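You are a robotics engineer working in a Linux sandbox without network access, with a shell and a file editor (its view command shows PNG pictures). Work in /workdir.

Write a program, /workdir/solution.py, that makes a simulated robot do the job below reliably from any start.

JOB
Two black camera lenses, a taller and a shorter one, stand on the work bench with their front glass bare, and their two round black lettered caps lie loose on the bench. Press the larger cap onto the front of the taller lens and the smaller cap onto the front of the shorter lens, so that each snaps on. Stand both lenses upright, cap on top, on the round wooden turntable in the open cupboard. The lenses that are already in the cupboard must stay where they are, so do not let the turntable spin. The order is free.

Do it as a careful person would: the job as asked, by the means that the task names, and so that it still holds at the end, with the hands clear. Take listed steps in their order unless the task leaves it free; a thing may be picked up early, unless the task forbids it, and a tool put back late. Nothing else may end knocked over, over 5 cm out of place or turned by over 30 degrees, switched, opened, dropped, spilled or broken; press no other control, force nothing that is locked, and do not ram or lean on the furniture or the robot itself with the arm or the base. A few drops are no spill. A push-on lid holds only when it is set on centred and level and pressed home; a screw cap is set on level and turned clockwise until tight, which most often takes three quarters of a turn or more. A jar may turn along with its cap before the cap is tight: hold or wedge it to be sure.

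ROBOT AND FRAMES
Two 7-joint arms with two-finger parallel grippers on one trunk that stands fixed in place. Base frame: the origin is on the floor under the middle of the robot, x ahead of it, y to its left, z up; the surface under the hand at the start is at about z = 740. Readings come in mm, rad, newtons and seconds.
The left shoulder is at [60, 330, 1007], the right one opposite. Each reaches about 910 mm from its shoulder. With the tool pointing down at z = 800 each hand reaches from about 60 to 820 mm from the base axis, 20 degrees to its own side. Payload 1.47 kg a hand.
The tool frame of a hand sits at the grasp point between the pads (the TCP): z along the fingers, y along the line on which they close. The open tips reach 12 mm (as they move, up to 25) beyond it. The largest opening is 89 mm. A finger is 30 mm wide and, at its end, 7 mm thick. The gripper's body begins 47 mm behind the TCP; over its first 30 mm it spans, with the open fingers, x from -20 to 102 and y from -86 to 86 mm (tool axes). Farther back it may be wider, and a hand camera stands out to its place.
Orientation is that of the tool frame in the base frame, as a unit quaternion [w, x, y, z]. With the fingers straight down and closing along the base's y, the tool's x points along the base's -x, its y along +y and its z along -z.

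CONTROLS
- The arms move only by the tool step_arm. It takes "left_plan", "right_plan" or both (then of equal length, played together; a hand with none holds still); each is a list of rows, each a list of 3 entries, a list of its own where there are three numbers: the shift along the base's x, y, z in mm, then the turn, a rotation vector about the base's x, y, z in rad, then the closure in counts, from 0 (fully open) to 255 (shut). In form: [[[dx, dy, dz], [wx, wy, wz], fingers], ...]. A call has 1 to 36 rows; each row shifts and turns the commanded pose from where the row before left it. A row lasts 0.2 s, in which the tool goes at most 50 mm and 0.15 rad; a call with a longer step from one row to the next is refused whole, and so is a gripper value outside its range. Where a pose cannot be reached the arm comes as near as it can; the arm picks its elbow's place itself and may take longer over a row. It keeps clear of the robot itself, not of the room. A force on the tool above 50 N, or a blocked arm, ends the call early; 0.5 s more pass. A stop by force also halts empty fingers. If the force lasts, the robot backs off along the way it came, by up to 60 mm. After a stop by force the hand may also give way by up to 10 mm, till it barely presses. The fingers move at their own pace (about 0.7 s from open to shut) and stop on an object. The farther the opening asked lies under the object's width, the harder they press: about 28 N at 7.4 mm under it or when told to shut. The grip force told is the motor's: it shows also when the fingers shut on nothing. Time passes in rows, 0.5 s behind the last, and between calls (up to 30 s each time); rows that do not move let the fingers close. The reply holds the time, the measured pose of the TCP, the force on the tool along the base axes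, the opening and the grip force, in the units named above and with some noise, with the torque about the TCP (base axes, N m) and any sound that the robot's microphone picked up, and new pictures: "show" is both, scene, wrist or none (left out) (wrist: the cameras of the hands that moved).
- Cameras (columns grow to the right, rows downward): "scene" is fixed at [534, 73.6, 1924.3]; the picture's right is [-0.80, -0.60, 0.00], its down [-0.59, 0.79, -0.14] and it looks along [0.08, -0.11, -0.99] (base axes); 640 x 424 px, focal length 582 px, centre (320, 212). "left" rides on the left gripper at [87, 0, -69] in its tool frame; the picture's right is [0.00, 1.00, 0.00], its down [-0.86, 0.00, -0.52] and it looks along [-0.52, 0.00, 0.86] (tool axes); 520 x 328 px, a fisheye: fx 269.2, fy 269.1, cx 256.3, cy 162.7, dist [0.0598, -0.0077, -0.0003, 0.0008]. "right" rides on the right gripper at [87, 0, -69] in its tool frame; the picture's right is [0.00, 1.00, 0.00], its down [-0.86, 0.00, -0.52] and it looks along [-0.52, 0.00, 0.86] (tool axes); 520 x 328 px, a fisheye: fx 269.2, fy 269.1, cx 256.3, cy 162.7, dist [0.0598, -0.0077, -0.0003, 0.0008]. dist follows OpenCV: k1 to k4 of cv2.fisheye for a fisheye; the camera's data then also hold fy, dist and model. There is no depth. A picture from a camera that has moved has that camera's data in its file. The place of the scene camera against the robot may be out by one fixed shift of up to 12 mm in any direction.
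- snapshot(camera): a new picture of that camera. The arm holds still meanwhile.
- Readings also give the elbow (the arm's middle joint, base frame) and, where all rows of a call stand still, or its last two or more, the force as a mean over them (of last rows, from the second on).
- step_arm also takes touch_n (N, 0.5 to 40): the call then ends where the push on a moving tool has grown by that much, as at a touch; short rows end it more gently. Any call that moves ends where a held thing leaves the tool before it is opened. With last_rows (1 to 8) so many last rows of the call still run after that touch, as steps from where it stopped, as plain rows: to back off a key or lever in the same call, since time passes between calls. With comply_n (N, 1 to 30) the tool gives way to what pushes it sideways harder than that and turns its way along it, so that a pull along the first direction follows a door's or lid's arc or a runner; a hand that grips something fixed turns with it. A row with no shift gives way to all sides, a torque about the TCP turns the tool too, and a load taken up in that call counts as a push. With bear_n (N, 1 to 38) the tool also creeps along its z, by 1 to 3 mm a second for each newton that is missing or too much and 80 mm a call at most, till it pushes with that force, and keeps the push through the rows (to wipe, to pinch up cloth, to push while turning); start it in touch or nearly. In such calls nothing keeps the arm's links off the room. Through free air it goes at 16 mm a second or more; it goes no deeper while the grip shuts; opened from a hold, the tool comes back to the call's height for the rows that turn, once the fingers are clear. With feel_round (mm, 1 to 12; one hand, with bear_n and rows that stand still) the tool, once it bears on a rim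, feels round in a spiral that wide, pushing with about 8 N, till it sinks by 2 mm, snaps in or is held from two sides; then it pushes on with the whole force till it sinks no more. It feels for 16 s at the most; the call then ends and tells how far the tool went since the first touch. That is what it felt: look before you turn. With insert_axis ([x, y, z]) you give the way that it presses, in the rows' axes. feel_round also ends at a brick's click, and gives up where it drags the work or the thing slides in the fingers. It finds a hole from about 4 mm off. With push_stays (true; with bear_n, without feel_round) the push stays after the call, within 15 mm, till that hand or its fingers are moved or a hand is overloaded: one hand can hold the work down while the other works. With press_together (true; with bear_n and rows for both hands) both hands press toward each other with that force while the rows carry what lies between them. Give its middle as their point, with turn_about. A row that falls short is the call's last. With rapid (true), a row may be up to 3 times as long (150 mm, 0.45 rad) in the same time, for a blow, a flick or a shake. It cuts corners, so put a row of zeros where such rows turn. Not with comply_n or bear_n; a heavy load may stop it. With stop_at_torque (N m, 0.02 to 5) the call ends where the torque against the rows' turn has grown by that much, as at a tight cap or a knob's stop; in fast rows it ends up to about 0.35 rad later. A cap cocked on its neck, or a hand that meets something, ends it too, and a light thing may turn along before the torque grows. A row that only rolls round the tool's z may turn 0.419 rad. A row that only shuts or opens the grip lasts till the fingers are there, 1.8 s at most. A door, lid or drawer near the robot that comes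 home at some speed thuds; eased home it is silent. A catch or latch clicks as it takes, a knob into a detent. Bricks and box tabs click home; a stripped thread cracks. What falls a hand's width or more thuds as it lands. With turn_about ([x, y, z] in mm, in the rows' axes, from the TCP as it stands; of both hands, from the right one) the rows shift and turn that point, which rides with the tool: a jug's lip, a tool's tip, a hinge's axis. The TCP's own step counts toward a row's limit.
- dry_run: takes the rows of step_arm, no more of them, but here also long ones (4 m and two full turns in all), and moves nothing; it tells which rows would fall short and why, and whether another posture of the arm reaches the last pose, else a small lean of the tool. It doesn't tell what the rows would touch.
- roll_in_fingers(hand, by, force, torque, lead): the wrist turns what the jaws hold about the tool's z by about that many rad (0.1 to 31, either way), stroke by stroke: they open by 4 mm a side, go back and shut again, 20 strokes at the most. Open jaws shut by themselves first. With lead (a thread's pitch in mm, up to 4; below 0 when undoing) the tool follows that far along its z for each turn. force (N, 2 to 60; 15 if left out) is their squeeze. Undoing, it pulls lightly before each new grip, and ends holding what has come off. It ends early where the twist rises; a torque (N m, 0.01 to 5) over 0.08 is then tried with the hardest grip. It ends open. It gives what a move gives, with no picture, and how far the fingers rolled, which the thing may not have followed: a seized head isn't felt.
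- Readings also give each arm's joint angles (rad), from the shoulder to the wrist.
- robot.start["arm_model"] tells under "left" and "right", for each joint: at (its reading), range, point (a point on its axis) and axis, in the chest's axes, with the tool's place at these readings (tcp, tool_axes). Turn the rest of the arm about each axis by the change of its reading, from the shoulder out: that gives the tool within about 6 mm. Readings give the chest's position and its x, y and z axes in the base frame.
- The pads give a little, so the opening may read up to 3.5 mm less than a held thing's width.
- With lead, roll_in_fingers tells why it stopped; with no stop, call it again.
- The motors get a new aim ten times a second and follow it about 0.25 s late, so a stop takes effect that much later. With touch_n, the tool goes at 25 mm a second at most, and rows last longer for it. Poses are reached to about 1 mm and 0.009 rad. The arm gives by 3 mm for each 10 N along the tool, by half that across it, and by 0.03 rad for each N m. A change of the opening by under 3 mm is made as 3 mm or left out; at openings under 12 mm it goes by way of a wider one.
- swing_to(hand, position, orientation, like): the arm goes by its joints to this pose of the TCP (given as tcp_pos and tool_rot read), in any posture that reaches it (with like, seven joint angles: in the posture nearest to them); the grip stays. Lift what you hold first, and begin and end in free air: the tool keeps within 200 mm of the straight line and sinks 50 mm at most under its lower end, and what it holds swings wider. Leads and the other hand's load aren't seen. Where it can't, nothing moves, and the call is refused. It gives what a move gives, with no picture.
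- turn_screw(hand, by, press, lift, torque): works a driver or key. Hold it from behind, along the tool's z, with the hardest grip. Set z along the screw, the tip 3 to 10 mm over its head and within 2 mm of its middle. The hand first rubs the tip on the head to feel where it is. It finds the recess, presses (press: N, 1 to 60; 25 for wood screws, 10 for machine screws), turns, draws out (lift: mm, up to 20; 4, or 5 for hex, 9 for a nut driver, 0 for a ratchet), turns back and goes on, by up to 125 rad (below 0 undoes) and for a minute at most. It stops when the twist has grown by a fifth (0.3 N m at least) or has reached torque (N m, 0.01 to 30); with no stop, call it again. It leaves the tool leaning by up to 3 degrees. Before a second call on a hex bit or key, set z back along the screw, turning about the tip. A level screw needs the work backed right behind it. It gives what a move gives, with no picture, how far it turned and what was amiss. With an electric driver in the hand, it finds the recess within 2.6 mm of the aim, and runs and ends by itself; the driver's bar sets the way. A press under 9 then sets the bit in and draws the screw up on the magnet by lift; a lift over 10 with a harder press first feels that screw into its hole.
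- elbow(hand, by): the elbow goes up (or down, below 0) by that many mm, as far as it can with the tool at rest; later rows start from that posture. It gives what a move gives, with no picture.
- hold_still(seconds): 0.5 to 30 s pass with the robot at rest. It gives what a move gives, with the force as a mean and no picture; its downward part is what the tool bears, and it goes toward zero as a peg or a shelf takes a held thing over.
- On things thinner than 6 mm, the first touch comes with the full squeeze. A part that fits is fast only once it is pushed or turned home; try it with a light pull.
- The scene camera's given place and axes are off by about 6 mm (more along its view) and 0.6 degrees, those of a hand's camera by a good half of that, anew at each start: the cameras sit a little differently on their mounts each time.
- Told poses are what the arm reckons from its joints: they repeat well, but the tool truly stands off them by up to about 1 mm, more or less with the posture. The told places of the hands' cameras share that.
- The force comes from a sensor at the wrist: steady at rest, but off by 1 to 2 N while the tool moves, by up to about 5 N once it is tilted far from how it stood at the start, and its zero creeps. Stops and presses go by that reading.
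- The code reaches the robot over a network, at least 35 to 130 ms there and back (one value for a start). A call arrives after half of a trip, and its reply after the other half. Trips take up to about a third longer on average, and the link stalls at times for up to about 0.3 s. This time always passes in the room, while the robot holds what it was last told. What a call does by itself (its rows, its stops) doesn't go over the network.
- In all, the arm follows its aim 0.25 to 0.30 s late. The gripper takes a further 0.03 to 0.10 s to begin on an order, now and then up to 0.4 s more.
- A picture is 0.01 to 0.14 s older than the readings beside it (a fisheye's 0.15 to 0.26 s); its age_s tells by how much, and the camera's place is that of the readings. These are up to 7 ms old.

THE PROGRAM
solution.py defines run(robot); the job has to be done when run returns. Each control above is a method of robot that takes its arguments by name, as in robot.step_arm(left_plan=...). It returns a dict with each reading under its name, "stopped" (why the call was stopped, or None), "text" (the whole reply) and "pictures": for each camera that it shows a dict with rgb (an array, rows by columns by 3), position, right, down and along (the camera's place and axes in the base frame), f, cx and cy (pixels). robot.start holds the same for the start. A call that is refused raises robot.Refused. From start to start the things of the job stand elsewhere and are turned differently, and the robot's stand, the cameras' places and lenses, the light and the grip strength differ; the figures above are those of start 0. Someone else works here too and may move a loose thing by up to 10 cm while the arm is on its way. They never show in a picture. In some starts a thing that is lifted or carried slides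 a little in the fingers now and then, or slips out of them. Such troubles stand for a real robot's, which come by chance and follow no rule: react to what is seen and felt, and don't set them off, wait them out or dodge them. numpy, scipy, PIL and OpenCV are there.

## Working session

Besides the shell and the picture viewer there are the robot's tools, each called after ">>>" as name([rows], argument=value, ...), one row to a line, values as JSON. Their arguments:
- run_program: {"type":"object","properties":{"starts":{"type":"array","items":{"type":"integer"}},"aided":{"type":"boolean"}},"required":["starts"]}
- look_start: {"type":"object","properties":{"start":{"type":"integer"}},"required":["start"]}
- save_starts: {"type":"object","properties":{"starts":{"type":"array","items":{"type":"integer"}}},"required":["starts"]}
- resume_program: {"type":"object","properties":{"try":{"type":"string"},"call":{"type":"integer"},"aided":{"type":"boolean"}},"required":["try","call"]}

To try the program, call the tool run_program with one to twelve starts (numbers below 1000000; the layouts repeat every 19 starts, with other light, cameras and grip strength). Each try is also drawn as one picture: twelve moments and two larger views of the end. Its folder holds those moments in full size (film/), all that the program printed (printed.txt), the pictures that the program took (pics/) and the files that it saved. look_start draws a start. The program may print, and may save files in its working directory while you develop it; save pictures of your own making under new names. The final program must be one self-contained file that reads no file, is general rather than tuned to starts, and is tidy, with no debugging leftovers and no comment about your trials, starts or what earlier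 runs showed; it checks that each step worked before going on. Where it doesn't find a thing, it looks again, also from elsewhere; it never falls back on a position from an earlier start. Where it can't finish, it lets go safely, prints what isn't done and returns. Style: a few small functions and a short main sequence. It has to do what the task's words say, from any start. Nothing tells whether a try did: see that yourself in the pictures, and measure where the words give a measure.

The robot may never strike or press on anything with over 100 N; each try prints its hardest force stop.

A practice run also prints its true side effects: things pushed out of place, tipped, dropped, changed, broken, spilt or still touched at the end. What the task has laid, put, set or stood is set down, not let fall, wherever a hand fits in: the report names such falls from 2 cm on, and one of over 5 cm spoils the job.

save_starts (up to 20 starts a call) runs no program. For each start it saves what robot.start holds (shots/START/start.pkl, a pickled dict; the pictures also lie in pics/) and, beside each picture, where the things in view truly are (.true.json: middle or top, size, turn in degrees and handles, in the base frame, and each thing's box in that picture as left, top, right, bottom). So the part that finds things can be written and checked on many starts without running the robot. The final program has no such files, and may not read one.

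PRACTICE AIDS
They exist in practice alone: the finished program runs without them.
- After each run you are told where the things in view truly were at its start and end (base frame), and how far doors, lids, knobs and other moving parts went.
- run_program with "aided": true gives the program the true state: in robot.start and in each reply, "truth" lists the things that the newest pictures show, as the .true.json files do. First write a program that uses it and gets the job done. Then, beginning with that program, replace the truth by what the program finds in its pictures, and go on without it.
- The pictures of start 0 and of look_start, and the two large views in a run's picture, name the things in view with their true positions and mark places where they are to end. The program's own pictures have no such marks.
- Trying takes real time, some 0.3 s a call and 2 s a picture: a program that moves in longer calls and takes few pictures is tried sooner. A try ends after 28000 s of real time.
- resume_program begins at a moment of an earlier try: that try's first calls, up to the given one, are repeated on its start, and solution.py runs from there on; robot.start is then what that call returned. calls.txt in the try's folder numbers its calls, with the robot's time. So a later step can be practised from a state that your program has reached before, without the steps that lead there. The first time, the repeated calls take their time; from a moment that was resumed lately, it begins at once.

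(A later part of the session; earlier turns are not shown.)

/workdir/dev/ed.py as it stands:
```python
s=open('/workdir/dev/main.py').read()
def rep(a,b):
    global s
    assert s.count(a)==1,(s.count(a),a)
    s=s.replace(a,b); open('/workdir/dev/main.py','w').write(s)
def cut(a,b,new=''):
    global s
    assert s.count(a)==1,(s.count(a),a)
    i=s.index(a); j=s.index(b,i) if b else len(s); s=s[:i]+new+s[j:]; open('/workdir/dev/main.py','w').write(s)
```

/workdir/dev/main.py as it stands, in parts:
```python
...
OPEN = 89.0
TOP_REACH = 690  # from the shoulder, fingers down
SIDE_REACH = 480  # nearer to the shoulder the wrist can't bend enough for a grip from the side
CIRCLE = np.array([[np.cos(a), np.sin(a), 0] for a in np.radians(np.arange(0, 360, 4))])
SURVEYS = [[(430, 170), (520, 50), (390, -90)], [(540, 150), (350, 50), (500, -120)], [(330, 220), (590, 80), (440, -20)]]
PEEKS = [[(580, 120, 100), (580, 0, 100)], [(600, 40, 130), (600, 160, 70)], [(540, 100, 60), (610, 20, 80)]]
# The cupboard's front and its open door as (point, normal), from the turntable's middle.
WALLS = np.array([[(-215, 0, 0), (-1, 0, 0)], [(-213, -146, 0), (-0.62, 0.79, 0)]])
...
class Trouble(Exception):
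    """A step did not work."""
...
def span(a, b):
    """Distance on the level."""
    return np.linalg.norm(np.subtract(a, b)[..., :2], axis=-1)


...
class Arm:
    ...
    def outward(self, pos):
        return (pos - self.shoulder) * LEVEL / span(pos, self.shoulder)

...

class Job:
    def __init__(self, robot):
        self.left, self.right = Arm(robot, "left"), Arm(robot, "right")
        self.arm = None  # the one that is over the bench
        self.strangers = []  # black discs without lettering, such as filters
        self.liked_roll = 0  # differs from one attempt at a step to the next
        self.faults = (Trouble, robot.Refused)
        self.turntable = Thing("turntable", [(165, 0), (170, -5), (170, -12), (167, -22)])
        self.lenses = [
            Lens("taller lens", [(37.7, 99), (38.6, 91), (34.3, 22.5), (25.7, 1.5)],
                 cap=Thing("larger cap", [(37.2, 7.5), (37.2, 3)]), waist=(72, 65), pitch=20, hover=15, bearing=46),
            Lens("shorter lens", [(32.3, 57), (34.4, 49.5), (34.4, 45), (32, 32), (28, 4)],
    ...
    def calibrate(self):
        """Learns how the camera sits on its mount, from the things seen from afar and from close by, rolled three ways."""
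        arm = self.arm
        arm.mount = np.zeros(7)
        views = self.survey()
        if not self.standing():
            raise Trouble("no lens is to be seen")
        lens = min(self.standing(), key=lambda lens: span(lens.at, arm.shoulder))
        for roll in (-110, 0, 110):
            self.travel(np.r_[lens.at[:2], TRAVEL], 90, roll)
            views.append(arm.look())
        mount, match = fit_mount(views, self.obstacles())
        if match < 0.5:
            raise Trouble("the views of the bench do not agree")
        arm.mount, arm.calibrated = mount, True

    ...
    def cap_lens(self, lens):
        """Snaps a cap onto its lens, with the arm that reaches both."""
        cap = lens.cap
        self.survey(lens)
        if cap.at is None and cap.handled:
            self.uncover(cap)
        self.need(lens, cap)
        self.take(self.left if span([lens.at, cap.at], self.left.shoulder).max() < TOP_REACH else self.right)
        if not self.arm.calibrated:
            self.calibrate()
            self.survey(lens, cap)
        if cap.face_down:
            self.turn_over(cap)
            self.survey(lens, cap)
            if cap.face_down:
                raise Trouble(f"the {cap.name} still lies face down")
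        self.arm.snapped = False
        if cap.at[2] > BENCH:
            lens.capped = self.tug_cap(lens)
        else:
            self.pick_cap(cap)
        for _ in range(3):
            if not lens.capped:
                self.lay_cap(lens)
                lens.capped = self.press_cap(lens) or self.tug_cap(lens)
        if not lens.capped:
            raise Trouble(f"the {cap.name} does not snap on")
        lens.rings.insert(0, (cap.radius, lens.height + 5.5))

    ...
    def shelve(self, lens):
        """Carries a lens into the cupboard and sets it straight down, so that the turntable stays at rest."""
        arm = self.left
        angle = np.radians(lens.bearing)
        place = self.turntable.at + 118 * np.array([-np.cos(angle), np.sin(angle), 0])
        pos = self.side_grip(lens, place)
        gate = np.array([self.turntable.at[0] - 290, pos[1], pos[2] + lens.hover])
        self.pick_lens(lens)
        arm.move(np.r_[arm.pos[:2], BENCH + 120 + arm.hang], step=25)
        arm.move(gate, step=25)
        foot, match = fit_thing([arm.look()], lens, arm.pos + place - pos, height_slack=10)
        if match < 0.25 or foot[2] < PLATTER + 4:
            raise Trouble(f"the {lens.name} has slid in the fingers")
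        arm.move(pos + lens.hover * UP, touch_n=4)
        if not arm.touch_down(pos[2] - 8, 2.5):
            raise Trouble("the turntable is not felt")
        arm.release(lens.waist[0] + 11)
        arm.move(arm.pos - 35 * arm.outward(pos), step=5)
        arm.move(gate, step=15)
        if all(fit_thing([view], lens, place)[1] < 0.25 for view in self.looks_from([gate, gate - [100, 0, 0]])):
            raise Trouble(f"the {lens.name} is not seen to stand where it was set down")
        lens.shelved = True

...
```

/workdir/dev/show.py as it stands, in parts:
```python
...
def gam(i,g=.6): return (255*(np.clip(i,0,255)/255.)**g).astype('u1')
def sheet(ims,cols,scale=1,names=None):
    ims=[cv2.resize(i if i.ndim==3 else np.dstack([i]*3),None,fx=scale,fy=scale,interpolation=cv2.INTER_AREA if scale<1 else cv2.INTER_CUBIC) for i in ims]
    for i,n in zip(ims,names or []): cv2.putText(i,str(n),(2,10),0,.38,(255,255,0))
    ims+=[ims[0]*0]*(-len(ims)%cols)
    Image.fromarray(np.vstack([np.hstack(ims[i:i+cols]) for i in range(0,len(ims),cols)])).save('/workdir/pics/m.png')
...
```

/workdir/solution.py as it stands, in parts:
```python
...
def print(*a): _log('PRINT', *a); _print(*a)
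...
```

```bash
cd /workdir/dev && cat > /tmp/e9.py <<'EOF'
import sys; sys.path.insert(0,'/workdir/dev')
from ed import *
cut('SURVEYS = [[',"# The cupboard's front",'''# Places of the hand for looking at the bench and into the cupboard; the later sets are for looking again.
SURVEYS = [[(430, 170), (520, 50), (390, -90)],
           [(540, 150), (350, 50), (500, -120)],
           [(330, 220), (590, 80), (440, -20)]]
PEEKS = [[(580, 120, 100), (580, 0, 100)], [(600, 40, 130), (600, 160, 70)], [(540, 100, 60), (610, 20, 80)]]
''')
rep('from the things seen from afar and from close by, rolled three ways."""','from views of the things from afar and from close by."""')
rep('''        if not lens.capped:
            raise Trouble(f"the {cap.name} does not snap on")''','''        if not lens.capped:
            self.arm.calibrated = False
            raise Trouble(f"the {cap.name} does not snap on")''')
rep('''class Job:
    def __init__''','''class Job:
    """What is known of the things, and the steps that handle them."""

    def __init__''')
EOF
python3 /tmp/e9.py; cp main.py main_v8.py; cp main.py ../solution.py; cd ..; python3 -c "import solution"
```

```text
(no output)
```

>>> run_program(starts=[1900,2091,3802,4563,5704,6655,7606,8557,9508,10459,11410,12361])

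```text
start 1900: the program ran to its end; ended at 261 s after 155 calls; force stops 0; side effects: none; picture: runs/022_start1900/film.png
truly, at the start (base frame, mm): ultra-wide lens middle [530.0, -20.0, 771.0], turned -90.0 degrees; wide-angle lens middle [619.0, 135.0, 792.0], turned -96.0 degrees; turntable platter top [991.0, 1.0, 983.0], turned -90.0 degrees; cupboard wing latch middle [540.0, -345.0, 1172.0], turned to 90.0 degrees (shut 0.0, open 90.0)
truly, at the end (base frame, mm): ultra-wide lens middle [872.0, -10.0, 1014.0], turned -69.0 degrees; wide-angle lens middle [908.0, 85.0, 1035.0], turned -95.0 degrees; cupboard wing latch middle [540.0, -345.0, 1172.0], turned to 90.0 degrees (shut 0.0, open 90.0); left cupboard door middle [773.0, 389.0, 990.0], turned to 0.0 degrees (shut 0.0, open 125.0); right cupboard door middle [646.0, -255.0, 990.0], turned to 128.0 degrees (shut 0.0, open 128.0); clear uv filter middle [545.0, 445.0, 743.0], turned -80.0 degrees
truly, parts that move: cupboard wing latch turns from 0 (shut) to 90 (open) degrees: 90 at the start, 90 to 90 on the way, 90 at the end; right cupboard door turns from 0 (shut) to 128 (open) degrees: 128 at the start, 128 to 128 on the way, 128 at the end; wide-angle lens focus ring turns from 0 (shut) to 120 (open) degrees: 0 at the start, 0 to 0.2 on the way, 0.2 at the end; ultra-wide lens focus ring turns from 0 (shut) to 120 (open) degrees: 0 at the start, 0 to 0.5 on the way, 0.5 at the end; ultra-wide lens aperture ring turns from 0 (shut) to 51 (open) degrees: 0 at the start, 0 to 0 on the way, 0 at the end; left cupboard door turns from 0 (shut) to 125 (open) degrees: 0 at the start, 0 to 0 on the way, 0 at the end; reportage lens focus ring turns from 0 (shut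) to 120 (open) degrees: 0 at the start, 0 to 0 on the way, 0 at the end; reportage lens focus switch slides from 0 (shut) to 5 (open) mm: 0 at the start, 0 to 0 on the way, 0 at the end

start 2091: the program ran to its end; ended at 259 s after 155 calls; force stops 0; side effects: none; picture: runs/022_start2091/film.png
truly, at the start (base frame, mm): ultra-wide lens middle [530.0, -20.0, 771.0], turned -90.0 degrees; wide-angle lens middle [530.0, 120.0, 792.0], turned -90.0 degrees; turntable platter top [991.0, 1.0, 983.0], turned -90.0 degrees; cupboard wing latch middle [540.0, -345.0, 1172.0], turned to 90.0 degrees (shut 0.0, open 90.0); right cupboard door middle [646.0, -255.0, 990.0], turned to 128.0 degrees (shut 0.0, open 128.0); ultra-wide lens front cap middle [351.0, -100.0, 744.0], turned -90.0 degrees; ultra-wide lens focus ring middle [530.0, -20.0, 787.0], turned to 0.0 degrees (shut 0.0, open 120.0)
truly, at the end (base frame, mm): ultra-wide lens middle [875.0, -10.0, 1014.0], turned -73.0 degrees; wide-angle lens middle [903.0, 87.0, 1035.0], turned -79.0 degrees; cupboard wing latch middle [540.0, -345.0, 1172.0], turned to 90.0 degrees (shut 0.0, open 90.0); left cupboard door middle [773.0, 389.0, 990.0], turned to 0.0 degrees (shut 0.0, open 125.0); right cupboard door middle [646.0, -255.0, 990.0], turned to 128.0 degrees (shut 0.0, open 128.0); clear uv filter middle [545.0, 445.0, 743.0], turned -80.0 degrees
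truly, parts that move: cupboard wing latch turns from 0 (shut) to 90 (open) degrees: 90 at the start, 90 to 90 on the way, 90 at the end; right cupboard door turns from 0 (shut) to 128 (open) degrees: 128 at the start, 128 to 128 on the way, 128 at the end; ultra-wide lens focus ring turns from 0 (shut) to 120 (open) degrees: 0 at the start, 0 to 0 on the way, 0 at the end; wide-angle lens focus ring turns from 0 (shut) to 120 (open) degrees: 0 at the start, 0 to 0.6 on the way, 0.6 at the end; ultra-wide lens aperture ring turns from 0 (shut) to 51 (open) degrees: 0 at the start, 0 to 0 on the way, 0 at the end; left cupboard door turns from 0 (shut) to 125 (open) degrees: 0 at the start, 0 to 0 on the way, 0 at the end; reportage lens focus ring turns from 0 (shut) to 120 (open) degrees: 0 at the start, 0 to 0 on the way, 0 at the end; reportage lens focus switch slides from 0 (shut) to 5 (open) mm: 0 at the start, 0 to 0 on the way, 0 at the end

start 3802: the program ran to its end; ended at 279 s after 156 calls; force stops 0; side effects: none; picture: runs/022_start3802/film.png
truly, at the start (base frame, mm): ultra-wide lens middle [530.0, -20.0, 771.0], turned -90.0 degrees; wide-angle lens middle [628.0, 131.0, 792.0], turned -166.0 degrees; turntable platter top [991.0, 1.0, 983.0], turned -90.0 degrees; cupboard wing latch middle [540.0, -345.0, 1172.0], turned to 90.0 degrees (shut 0.0, open 90.0); right cupboard door middle [646.0, -255.0, 990.0], turned to 128.0 degrees (shut 0.0, open 128.0)
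truly, at the end (base frame, mm): ultra-wide lens middle [872.0, -10.0, 1014.0], turned -72.0 degrees; wide-angle lens middle [907.0, 86.0, 1035.0], turned -163.0 degrees; cupboard wing latch middle [540.0, -345.0, 1172.0], turned to 90.0 degrees (shut 0.0, open 90.0); left cupboard door middle [773.0, 389.0, 990.0], turned to 0.0 degrees (shut 0.0, open 125.0); right cupboard door middle [646.0, -255.0, 990.0], turned to 128.0 degrees (shut 0.0, open 128.0); clear uv filter middle [545.0, 445.0, 743.0], turned -80.0 degrees
truly, parts that move: cupboard wing latch turns from 0 (shut) to 90 (open) degrees: 90 at the start, 90 to 90 on the way, 90 at the end; right cupboard door turns from 0 (shut) to 128 (open) degrees: 128 at the start, 128 to 128 on the way, 128 at the end; wide-angle lens focus ring turns from 0 (shut) to 120 (open) degrees: 0 at the start, 0 to 0 on the way, 0 at the end; ultra-wide lens focus ring turns from 0 (shut) to 120 (open) degrees: 0 at the start, 0 to 0.1 on the way, 0.1 at the end; ultra-wide lens aperture ring turns from 0 (shut) to 51 (open) degrees: 0 at the start, 0 to 0 on the way, 0 at the end; left cupboard door turns from 0 (shut) to 125 (open) degrees: 0 at the start, 0 to 0 on the way, 0 at the end; reportage lens focus ring turns from 0 (shut) to 120 (open) degrees: 0 at the start, 0 to 0 on the way, 0 at the end; reportage lens focus switch slides from 0 (shut) to 5 (open) mm: 0 at the start, 0 to 0 on the way, 0 at the end

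start 4563: the program ran to its end; ended at 318 s after 189 calls; force stops 0; side effects: none; picture: runs/022_start4563/film.png
truly, at the start (base frame, mm): ultra-wide lens middle [530.0, -20.0, 771.0], turned -90.0 degrees; wide-angle lens middle [530.0, 120.0, 792.0], turned -90.0 degrees; turntable platter top [991.0, 1.0, 983.0], turned -90.0 degrees; cupboard wing latch middle [540.0, -345.0, 1172.0], turned to 90.0 degrees (shut 0.0, open 90.0)
truly, at the end (base frame, mm): ultra-wide lens middle [876.0, -10.0, 1014.0], turned -73.0 degrees; wide-angle lens middle [912.0, 84.0, 1035.0], turned -81.0 degrees; cupboard wing latch middle [540.0, -345.0, 1172.0], turned to 90.0 degrees (shut 0.0, open 90.0); left cupboard door middle [773.0, 389.0, 990.0], turned to 0.0 degrees (shut 0.0, open 125.0); right cupboard door middle [646.0, -255.0, 990.0], turned to 128.0 degrees (shut 0.0, open 128.0); clear uv filter middle [545.0, 445.0, 743.0], turned -80.0 degrees
truly, parts that move: cupboard wing latch turns from 0 (shut) to 90 (open) degrees: 90 at the start, 90 to 90 on the way, 90 at the end; right cupboard door turns from 0 (shut) to 128 (open) degrees: 128 at the start, 128 to 128 on the way, 128 at the end; wide-angle lens focus ring turns from 0 (shut) to 120 (open) degrees: 0 at the start, 0 to 0 on the way, 0 at the end; ultra-wide lens focus ring turns from 0 (shut) to 120 (open) degrees: 0 at the start, 0 to 0.1 on the way, 0.1 at the end; left cupboard door turns from 0 (shut) to 125 (open) degrees: 0 at the start, 0 to 0 on the way, 0 at the end; reportage lens focus ring turns from 0 (shut) to 120 (open) degrees: 0 at the start, 0 to 0 on the way, 0 at the end; reportage lens focus switch slides from 0 (shut) to 5 (open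) mm: 0 at the start, 0 to 0 on the way, 0 at the end; portrait lens focus ring turns from 0 (shut) to 120 (open) degrees: 0 at the start, 0 to 0 on the way, 0 at the end

start 5704: the program ran to its end; ended at 265 s after 154 calls; force stops 0; side effects: none; picture: runs/022_start5704/film.png
truly, at the start (base frame, mm): ultra-wide lens middle [530.0, -20.0, 771.0], turned -90.0 degrees; wide-angle lens middle [530.0, 120.0, 792.0], turned -90.0 degrees; turntable platter top [991.0, 1.0, 983.0], turned -90.0 degrees; cupboard wing latch middle [540.0, -345.0, 1172.0], turned to 90.0 degrees (shut 0.0, open 90.0); right cupboard door middle [646.0, -255.0, 990.0], turned to 128.0 degrees (shut 0.0, open 128.0); wide-angle lens focus ring middle [530.0, 120.0, 804.0], turned to 0.0 degrees (shut 0.0, open 120.0)
truly, at the end (base frame, mm): ultra-wide lens middle [874.0, -10.0, 1014.0], turned -75.0 degrees; wide-angle lens middle [909.0, 85.0, 1035.0], turned -82.0 degrees; cupboard wing latch middle [540.0, -345.0, 1172.0], turned to 90.0 degrees (shut 0.0, open 90.0); left cupboard door middle [773.0, 389.0, 990.0], turned to 0.0 degrees (shut 0.0, open 125.0); right cupboard door middle [646.0, -255.0, 990.0], turned to 128.0 degrees (shut 0.0, open 128.0); clear uv filter middle [545.0, 445.0, 743.0], turned -80.0 degrees
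truly, parts that move: cupboard wing latch turns from 0 (shut) to 90 (open) degrees: 90 at the start, 90 to 90 on the way, 90 at the end; right cupboard door turns from 0 (shut) to 128 (open) degrees: 128 at the start, 128 to 128 on the way, 128 at the end; wide-angle lens focus ring turns from 0 (shut) to 120 (open) degrees: 0 at the start, 0 to 0 on the way, 0 at the end; ultra-wide lens focus ring turns from 0 (shut) to 120 (open) degrees: 0 at the start, 0 to 0 on the way, 0 at the end; ultra-wide lens aperture ring turns from 0 (shut) to 51 (open) degrees: 0 at the start, 0 to 0 on the way, 0 at the end; left cupboard door turns from 0 (shut) to 125 (open) degrees: 0 at the start, 0 to 0 on the way, 0 at the end; reportage lens focus ring turns from 0 (shut) to 120 (open) degrees: 0 at the start, 0 to 0 on the way, 0 at the end; portrait lens focus ring turns from 0 (shut) to 120 (open) degrees: 0 at the start, 0 to 0 on the way, 0 at the end

start 6655: the program ran to its end; ended at 257 s after 155 calls; force stops 0; side effects: none; picture: runs/022_start6655/film.png
truly, at the start (base frame, mm): ultra-wide lens middle [530.0, -20.0, 771.0], turned -90.0 degrees; wide-angle lens middle [530.0, 120.0, 792.0], turned -90.0 degrees; turntable platter top [991.0, 1.0, 983.0], turned -90.0 degrees; cupboard wing latch middle [540.0, -345.0, 1172.0], turned to 90.0 degrees (shut 0.0, open 90.0)
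truly, at the end (base frame, mm): ultra-wide lens middle [875.0, -12.0, 1014.0], turned -77.0 degrees; wide-angle lens middle [911.0, 84.0, 1035.0], turned -82.0 degrees; cupboard wing latch middle [540.0, -345.0, 1172.0], turned to 90.0 degrees (shut 0.0, open 90.0); left cupboard door middle [773.0, 389.0, 990.0], turned to 0.0 degrees (shut 0.0, open 125.0); right cupboard door middle [646.0, -255.0, 990.0], turned to 128.0 degrees (shut 0.0, open 128.0); clear uv filter middle [545.0, 445.0, 743.0], turned -80.0 degrees
truly, parts that move: cupboard wing latch turns from 0 (shut) to 90 (open) degrees: 90 at the start, 90 to 90 on the way, 90 at the end; right cupboard door turns from 0 (shut) to 128 (open) degrees: 128 at the start, 128 to 128 on the way, 128 at the end; wide-angle lens focus ring turns from 0 (shut) to 120 (open) degrees: 0 at the start, 0 to 0 on the way, 0 at the end; ultra-wide lens focus ring turns from 0 (shut) to 120 (open) degrees: 0 at the start, 0 to 0 on the way, 0 at the end; left cupboard door turns from 0 (shut) to 125 (open) degrees: 0 at the start, 0 to 0 on the way, 0 at the end; portrait lens focus ring turns from 0 (shut) to 120 (open) degrees: 0 at the start, 0 to 0 on the way, 0 at the end; wooden turntable turns from 0 (shut) to 360 (open) degrees: -0 at the start, -0 to -0 on the way, 0 at the end; reportage lens focus switch slides from 0 (shut) to 5 (open) mm: 0 at the start, 0 to 0 on the way, 0 at the end

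start 7606: the program ran to its end; ended at 282 s after 167 calls; force stops 0; side effects: none; picture: runs/022_start7606/film.png
truly, at the start (base frame, mm): ultra-wide lens middle [530.0, -20.0, 771.0], turned -90.0 degrees; wide-angle lens middle [467.0, 125.0, 792.0], turned -167.0 degrees; turntable platter top [991.0, 1.0, 983.0], turned -90.0 degrees; cupboard wing latch middle [540.0, -345.0, 1172.0], turned to 90.0 degrees (shut 0.0, open 90.0)
truly, at the end (base frame, mm): ultra-wide lens middle [875.0, -11.0, 1014.0], turned -76.0 degrees; wide-angle lens middle [911.0, 83.0, 1035.0], turned -156.0 degrees; cupboard wing latch middle [540.0, -345.0, 1172.0], turned to 90.0 degrees (shut 0.0, open 90.0); left cupboard door middle [773.0, 389.0, 990.0], turned to 0.0 degrees (shut 0.0, open 125.0); right cupboard door middle [646.0, -255.0, 990.0], turned to 128.0 degrees (shut 0.0, open 128.0); clear uv filter middle [545.0, 445.0, 743.0], turned -80.0 degrees
truly, parts that move: cupboard wing latch turns from 0 (shut) to 90 (open) degrees: 90 at the start, 90 to 90 on the way, 90 at the end; right cupboard door turns from 0 (shut) to 128 (open) degrees: 128 at the start, 128 to 128 on the way, 128 at the end; wide-angle lens focus ring turns from 0 (shut) to 120 (open) degrees: 0 at the start, 0 to 0 on the way, 0 at the end; ultra-wide lens focus ring turns from 0 (shut) to 120 (open) degrees: 0 at the start, 0 to 0 on the way, 0 at the end; ultra-wide lens aperture ring turns from 0 (shut) to 51 (open) degrees: 0 at the start, 0 to 0 on the way, 0 at the end; left cupboard door turns from 0 (shut) to 125 (open) degrees: 0 at the start, 0 to 0 on the way, 0 at the end; reportage lens focus ring turns from 0 (shut) to 120 (open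) degrees: 0 at the start, 0 to 0 on the way, 0 at the end; reportage lens focus switch slides from 0 (shut) to 5 (open) mm: 0 at the start, 0 to 0 on the way, 0 at the end

start 8557: the program ran to its end; ended at 276 s after 165 calls; force stops 0; side effects: none; picture: runs/022_start8557/film.png
truly, at the start (base frame, mm): ultra-wide lens middle [530.0, 30.0, 771.0], turned -90.0 degrees; wide-angle lens middle [530.0, 170.0, 792.0], turned -90.0 degrees; turntable platter top [991.0, 51.0, 983.0], turned -90.0 degrees; cupboard wing latch middle [540.0, -295.0, 1172.0], turned to 90.0 degrees (shut 0.0, open 90.0); right cupboard door middle [646.0, -205.0, 990.0], turned to 128.0 degrees (shut 0.0, open 128.0)
truly, at the end (base frame, mm): ultra-wide lens middle [874.0, 37.0, 1014.0], turned -77.0 degrees; wide-angle lens middle [910.0, 133.0, 1035.0], turned -85.0 degrees; cupboard wing latch middle [540.0, -295.0, 1172.0], turned to 90.0 degrees (shut 0.0, open 90.0); right cupboard door middle [646.0, -205.0, 990.0], turned to 128.0 degrees (shut 0.0, open 128.0); left cupboard door middle [773.0, 439.0, 990.0], turned to 0.0 degrees (shut 0.0, open 125.0)
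truly, parts that move: cupboard wing latch turns from 0 (shut) to 90 (open) degrees: 90 at the start, 90 to 90 on the way, 90 at the end; right cupboard door turns from 0 (shut) to 128 (open) degrees: 128 at the start, 128 to 128 on the way, 128 at the end; wide-angle lens focus ring turns from 0 (shut) to 120 (open) degrees: 0 at the start, 0 to 0 on the way, 0 at the end; ultra-wide lens focus ring turns from 0 (shut) to 120 (open) degrees: 0 at the start, 0 to 0 on the way, 0 at the end; ultra-wide lens aperture ring turns from 0 (shut) to 51 (open) degrees: 0 at the start, 0 to 0 on the way, 0 at the end; left cupboard door turns from 0 (shut) to 125 (open) degrees: 0 at the start, 0 to 0 on the way, 0 at the end; reportage lens focus ring turns from 0 (shut) to 120 (open) degrees: 0 at the start, 0 to 0 on the way, 0 at the end; reportage lens focus switch slides from 0 (shut) to 5 (open) mm: 0 at the start, 0 to 0 on the way, 0 at the end

start 9508: the program ran to its end; ended at 273 s after 157 calls; force stops 0; side effects: none; picture: runs/022_start9508/film.png
truly, at the start (base frame, mm): ultra-wide lens middle [530.0, 30.0, 771.0], turned -90.0 degrees; wide-angle lens middle [583.0, 151.0, 792.0], turned 2.0 degrees; turntable platter top [991.0, 51.0, 983.0], turned -90.0 degrees; cupboard wing latch middle [540.0, -295.0, 1172.0], turned to 90.0 degrees (shut 0.0, open 90.0)
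truly, at the end (base frame, mm): ultra-wide lens middle [874.0, 40.0, 1014.0], turned -78.0 degrees; wide-angle lens middle [911.0, 135.0, 1035.0], turned 7.0 degrees; cupboard wing latch middle [540.0, -295.0, 1172.0], turned to 90.0 degrees (shut 0.0, open 90.0); right cupboard door middle [646.0, -205.0, 990.0], turned to 128.0 degrees (shut 0.0, open 128.0); left cupboard door middle [773.0, 439.0, 990.0], turned to 0.0 degrees (shut 0.0, open 125.0); wide-angle lens focus switch middle [876.0, 125.0, 1021.0], slid to 0.0 (shut 0.0, open 5.0)
truly, parts that move: cupboard wing latch turns from 0 (shut) to 90 (open) degrees: 90 at the start, 90 to 90 on the way, 90 at the end; right cupboard door turns from 0 (shut) to 128 (open) degrees: 128 at the start, 128 to 128 on the way, 128 at the end; wide-angle lens focus ring turns from 0 (shut) to 120 (open) degrees: 0 at the start, 0 to 0 on the way, 0 at the end; ultra-wide lens focus ring turns from 0 (shut) to 120 (open) degrees: 0 at the start, 0 to 0 on the way, 0 at the end; left cupboard door turns from 0 (shut) to 125 (open) degrees: 0 at the start, 0 to 0 on the way, 0 at the end; reportage lens focus ring turns from 0 (shut) to 120 (open) degrees: 0 at the start, 0 to 0 on the way, 0 at the end; portrait lens focus ring turns from 0 (shut) to 120 (open) degrees: 0 at the start, 0 to 0 on the way, 0 at the end; reportage lens focus switch slides from 0 (shut) to 5 (open) mm: 0 at the start, 0 to 0 on the way, 0 at the end

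start 10459: the program ran to its end; ended at 256 s after 157 calls; force stops 0; side effects: none; picture: runs/022_start10459/film.png
truly, at the start (base frame, mm): ultra-wide lens middle [530.0, -20.0, 771.0], turned -90.0 degrees; wide-angle lens middle [530.0, 120.0, 792.0], turned -90.0 degrees; turntable platter top [991.0, 1.0, 983.0], turned -90.0 degrees; cupboard wing latch middle [540.0, -345.0, 1172.0], turned to 90.0 degrees (shut 0.0, open 90.0)
truly, at the end (base frame, mm): ultra-wide lens middle [875.0, -10.0, 1014.0], turned -76.0 degrees; wide-angle lens middle [910.0, 85.0, 1035.0], turned -81.0 degrees; cupboard wing latch middle [540.0, -345.0, 1172.0], turned to 90.0 degrees (shut 0.0, open 90.0); left cupboard door middle [773.0, 389.0, 990.0], turned to 0.0 degrees (shut 0.0, open 125.0); right cupboard door middle [646.0, -255.0, 990.0], turned to 128.0 degrees (shut 0.0, open 128.0); clear uv filter middle [545.0, 445.0, 743.0], turned -80.0 degrees
truly, parts that move: cupboard wing latch turns from 0 (shut) to 90 (open) degrees: 90 at the start, 90 to 90 on the way, 90 at the end; right cupboard door turns from 0 (shut) to 128 (open) degrees: 128 at the start, 128 to 128 on the way, 128 at the end; wide-angle lens focus ring turns from 0 (shut) to 120 (open) degrees: 0 at the start, 0 to 0 on the way, 0 at the end; ultra-wide lens focus ring turns from 0 (shut) to 120 (open) degrees: 0 at the start, 0 to 0 on the way, 0 at the end; ultra-wide lens aperture ring turns from 0 (shut) to 51 (open) degrees: 0 at the start, 0 to 0 on the way, 0 at the end; left cupboard door turns from 0 (shut) to 125 (open) degrees: 0 at the start, 0 to 0 on the way, 0 at the end; reportage lens focus ring turns from 0 (shut) to 120 (open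) degrees: 0 at the start, 0 to 0 on the way, 0 at the end; reportage lens focus switch slides from 0 (shut) to 5 (open) mm: 0 at the start, 0 to 0 on the way, 0 at the end

start 11410: the program ran to its end; ended at 266 s after 154 calls; force stops 0; side effects: none; picture: runs/022_start11410/film.png
truly, at the start (base frame, mm): ultra-wide lens middle [530.0, -20.0, 771.0], turned -90.0 degrees; wide-angle lens middle [530.0, 120.0, 792.0], turned -90.0 degrees; turntable platter top [991.0, 1.0, 983.0], turned -90.0 degrees; cupboard wing latch middle [540.0, -345.0, 1172.0], turned to 90.0 degrees (shut 0.0, open 90.0)
truly, at the end (base frame, mm): ultra-wide lens middle [873.0, -13.0, 1014.0], turned -75.0 degrees; wide-angle lens middle [908.0, 82.0, 1035.0], turned -83.0 degrees; cupboard wing latch middle [540.0, -345.0, 1172.0], turned to 90.0 degrees (shut 0.0, open 90.0); left cupboard door middle [773.0, 389.0, 990.0], turned to 0.0 degrees (shut 0.0, open 125.0); right cupboard door middle [646.0, -255.0, 990.0], turned to 128.0 degrees (shut 0.0, open 128.0); clear uv filter middle [545.0, 445.0, 743.0], turned -80.0 degrees
truly, parts that move: cupboard wing latch turns from 0 (shut) to 90 (open) degrees: 90 at the start, 90 to 90 on the way, 90 at the end; right cupboard door turns from 0 (shut) to 128 (open) degrees: 128 at the start, 128 to 128 on the way, 128 at the end; wide-angle lens focus ring turns from 0 (shut) to 120 (open) degrees: 0 at the start, 0 to 0 on the way, 0 at the end; ultra-wide lens focus ring turns from 0 (shut) to 120 (open) degrees: 0 at the start, 0 to 0 on the way, 0 at the end; ultra-wide lens aperture ring turns from 0 (shut) to 51 (open) degrees: 0 at the start, 0 to 0 on the way, 0 at the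 end; left cupboard door turns from 0 (shut) to 125 (open) degrees: 0 at the start, 0 to 0 on the way, 0 at the end; reportage lens focus ring turns from 0 (shut) to 120 (open) degrees: 0 at the start, 0 to 0 on the way, 0 at the end; reportage lens focus switch slides from 0 (shut) to 5 (open) mm: 0 at the start, 0 to 0 on the way, 0 at the end

start 12361: the program ran to its end; ended at 315 s after 188 calls; force stops 0; side effects: none; picture: runs/022_start12361/film.png
truly, at the start (base frame, mm): ultra-wide lens middle [530.0, -20.0, 771.0], turned -90.0 degrees; wide-angle lens middle [530.0, 120.0, 792.0], turned -90.0 degrees; turntable platter top [991.0, 1.0, 983.0], turned -90.0 degrees; cupboard wing latch middle [540.0, -345.0, 1172.0], turned to 90.0 degrees (shut 0.0, open 90.0); right cupboard door middle [646.0, -255.0, 990.0], turned to 128.0 degrees (shut 0.0, open 128.0)
truly, at the end (base frame, mm): ultra-wide lens middle [877.0, -10.0, 1014.0], turned -75.0 degrees; wide-angle lens middle [913.0, 84.0, 1035.0], turned -81.0 degrees; cupboard wing latch middle [540.0, -345.0, 1172.0], turned to 90.0 degrees (shut 0.0, open 90.0); left cupboard door middle [773.0, 389.0, 990.0], turned to 0.0 degrees (shut 0.0, open 125.0); right cupboard door middle [646.0, -255.0, 990.0], turned to 128.0 degrees (shut 0.0, open 128.0); clear uv filter middle [545.0, 445.0, 743.0], turned -80.0 degrees
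truly, parts that move: cupboard wing latch turns from 0 (shut) to 90 (open) degrees: 90 at the start, 90 to 90 on the way, 90 at the end; right cupboard door turns from 0 (shut) to 128 (open) degrees: 128 at the start, 128 to 128 on the way, 128 at the end; wide-angle lens focus ring turns from 0 (shut) to 120 (open) degrees: 0 at the start, 0 to 0 on the way, 0 at the end; ultra-wide lens focus ring turns from 0 (shut) to 120 (open) degrees: 0 at the start, 0 to 0 on the way, 0 at the end; left cupboard door turns from 0 (shut) to 125 (open) degrees: 0 at the start, 0 to 0 on the way, 0 at the end; reportage lens focus ring turns from 0 (shut) to 120 (open) degrees: 0 at the start, 0 to 0 on the way, 0 at the end; portrait lens focus ring turns from 0 (shut) to 120 (open) degrees: 0 at the start, 0 to 0 on the way, 0 at the end; reportage lens focus switch slides from 0 (shut) to 5 (open) mm: 0 at the start, 0 to 0 on the way, 0 at the end
```

```bash
cd /workdir; cat runs/022*/printed.txt | sort | uniq -c; tail -3 runs/022_start1900/calls.txt | cut -c1-200; cat > dev/last.py <<'EOF'
import sys,glob,numpy as np
from PIL import Image
from show import sheet,gam
ims=[];N=[]
for n in sys.argv[1:]:
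  for d in sorted(glob.glob(f'/workdir/runs/{int(n):03d}_*'),key=lambda d:int(d.split('start')[1])):
    f=sorted(glob.glob(d+'/pics/*left.png'))[-2]
    ims.append(gam(np.array(Image.open(f).convert('RGB'))[:190,:320],.55)); N.append(d.split('start')[1])
sheet(ims,4,1,N)
EOF
python3 dev/last.py 22
```

```text
153 257.3 s snapshot
154 258.7 s step_arm
155 260.8 s swing_to
```

View /workdir/pics/m.png

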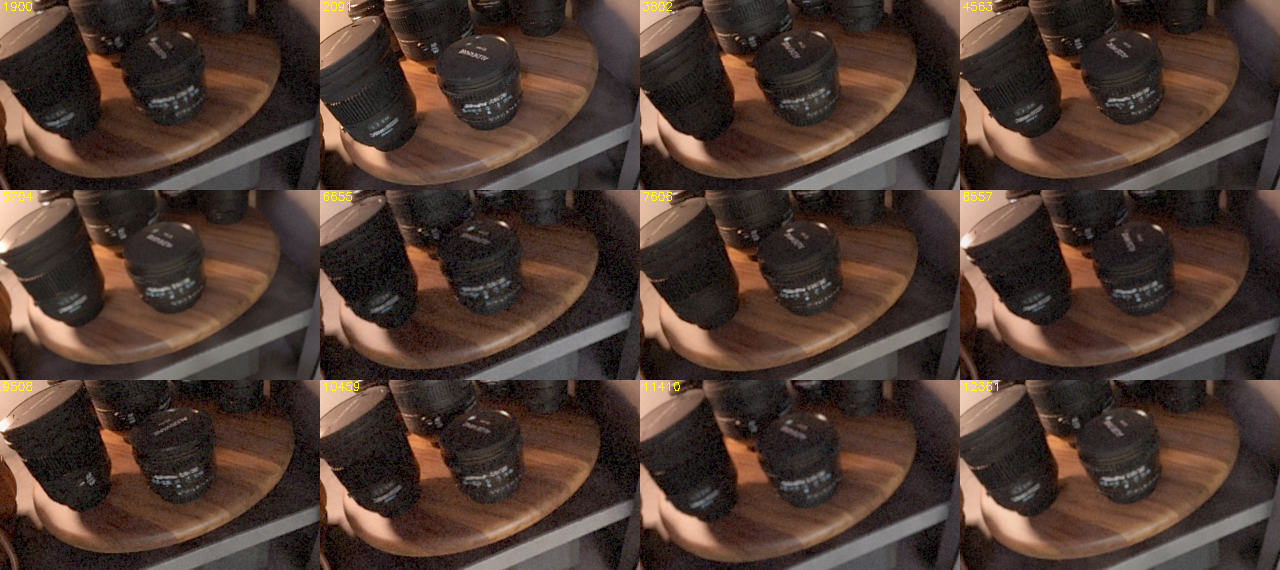

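```bash
cd /workdir/dev && cat > /tmp/e10.py <<'EOF'
import sys; sys.path.insert(0,'/workdir/dev')
from ed import *
rep('''np.sin(angle), 0])
''','''np.sin(angle), 0])
        place += np.clip(FULL_REACH - span(place, arm.shoulder), 0, 10) * arm.outward(place)
''')
rep('''TOP_REACH = 690  # from the shoulder, fingers down
''','''FULL_REACH = 901  # from the shoulder, fingers ahead
TOP_REACH = 690  # from the shoulder, fingers down
''')
EOF
python3 /tmp/e10.py; cp main.py main_v9.py; cp main.py ../solution.py; cd ..; python3 -c "import solution; print([s%19 for s in (19012,20913,22814,24715,26616,28517,30418,38000,57003,76006,95009,114011)])"
```

```text
[12, 13, 14, 15, 16, 17, 18, 0, 3, 6, 9, 11]
```

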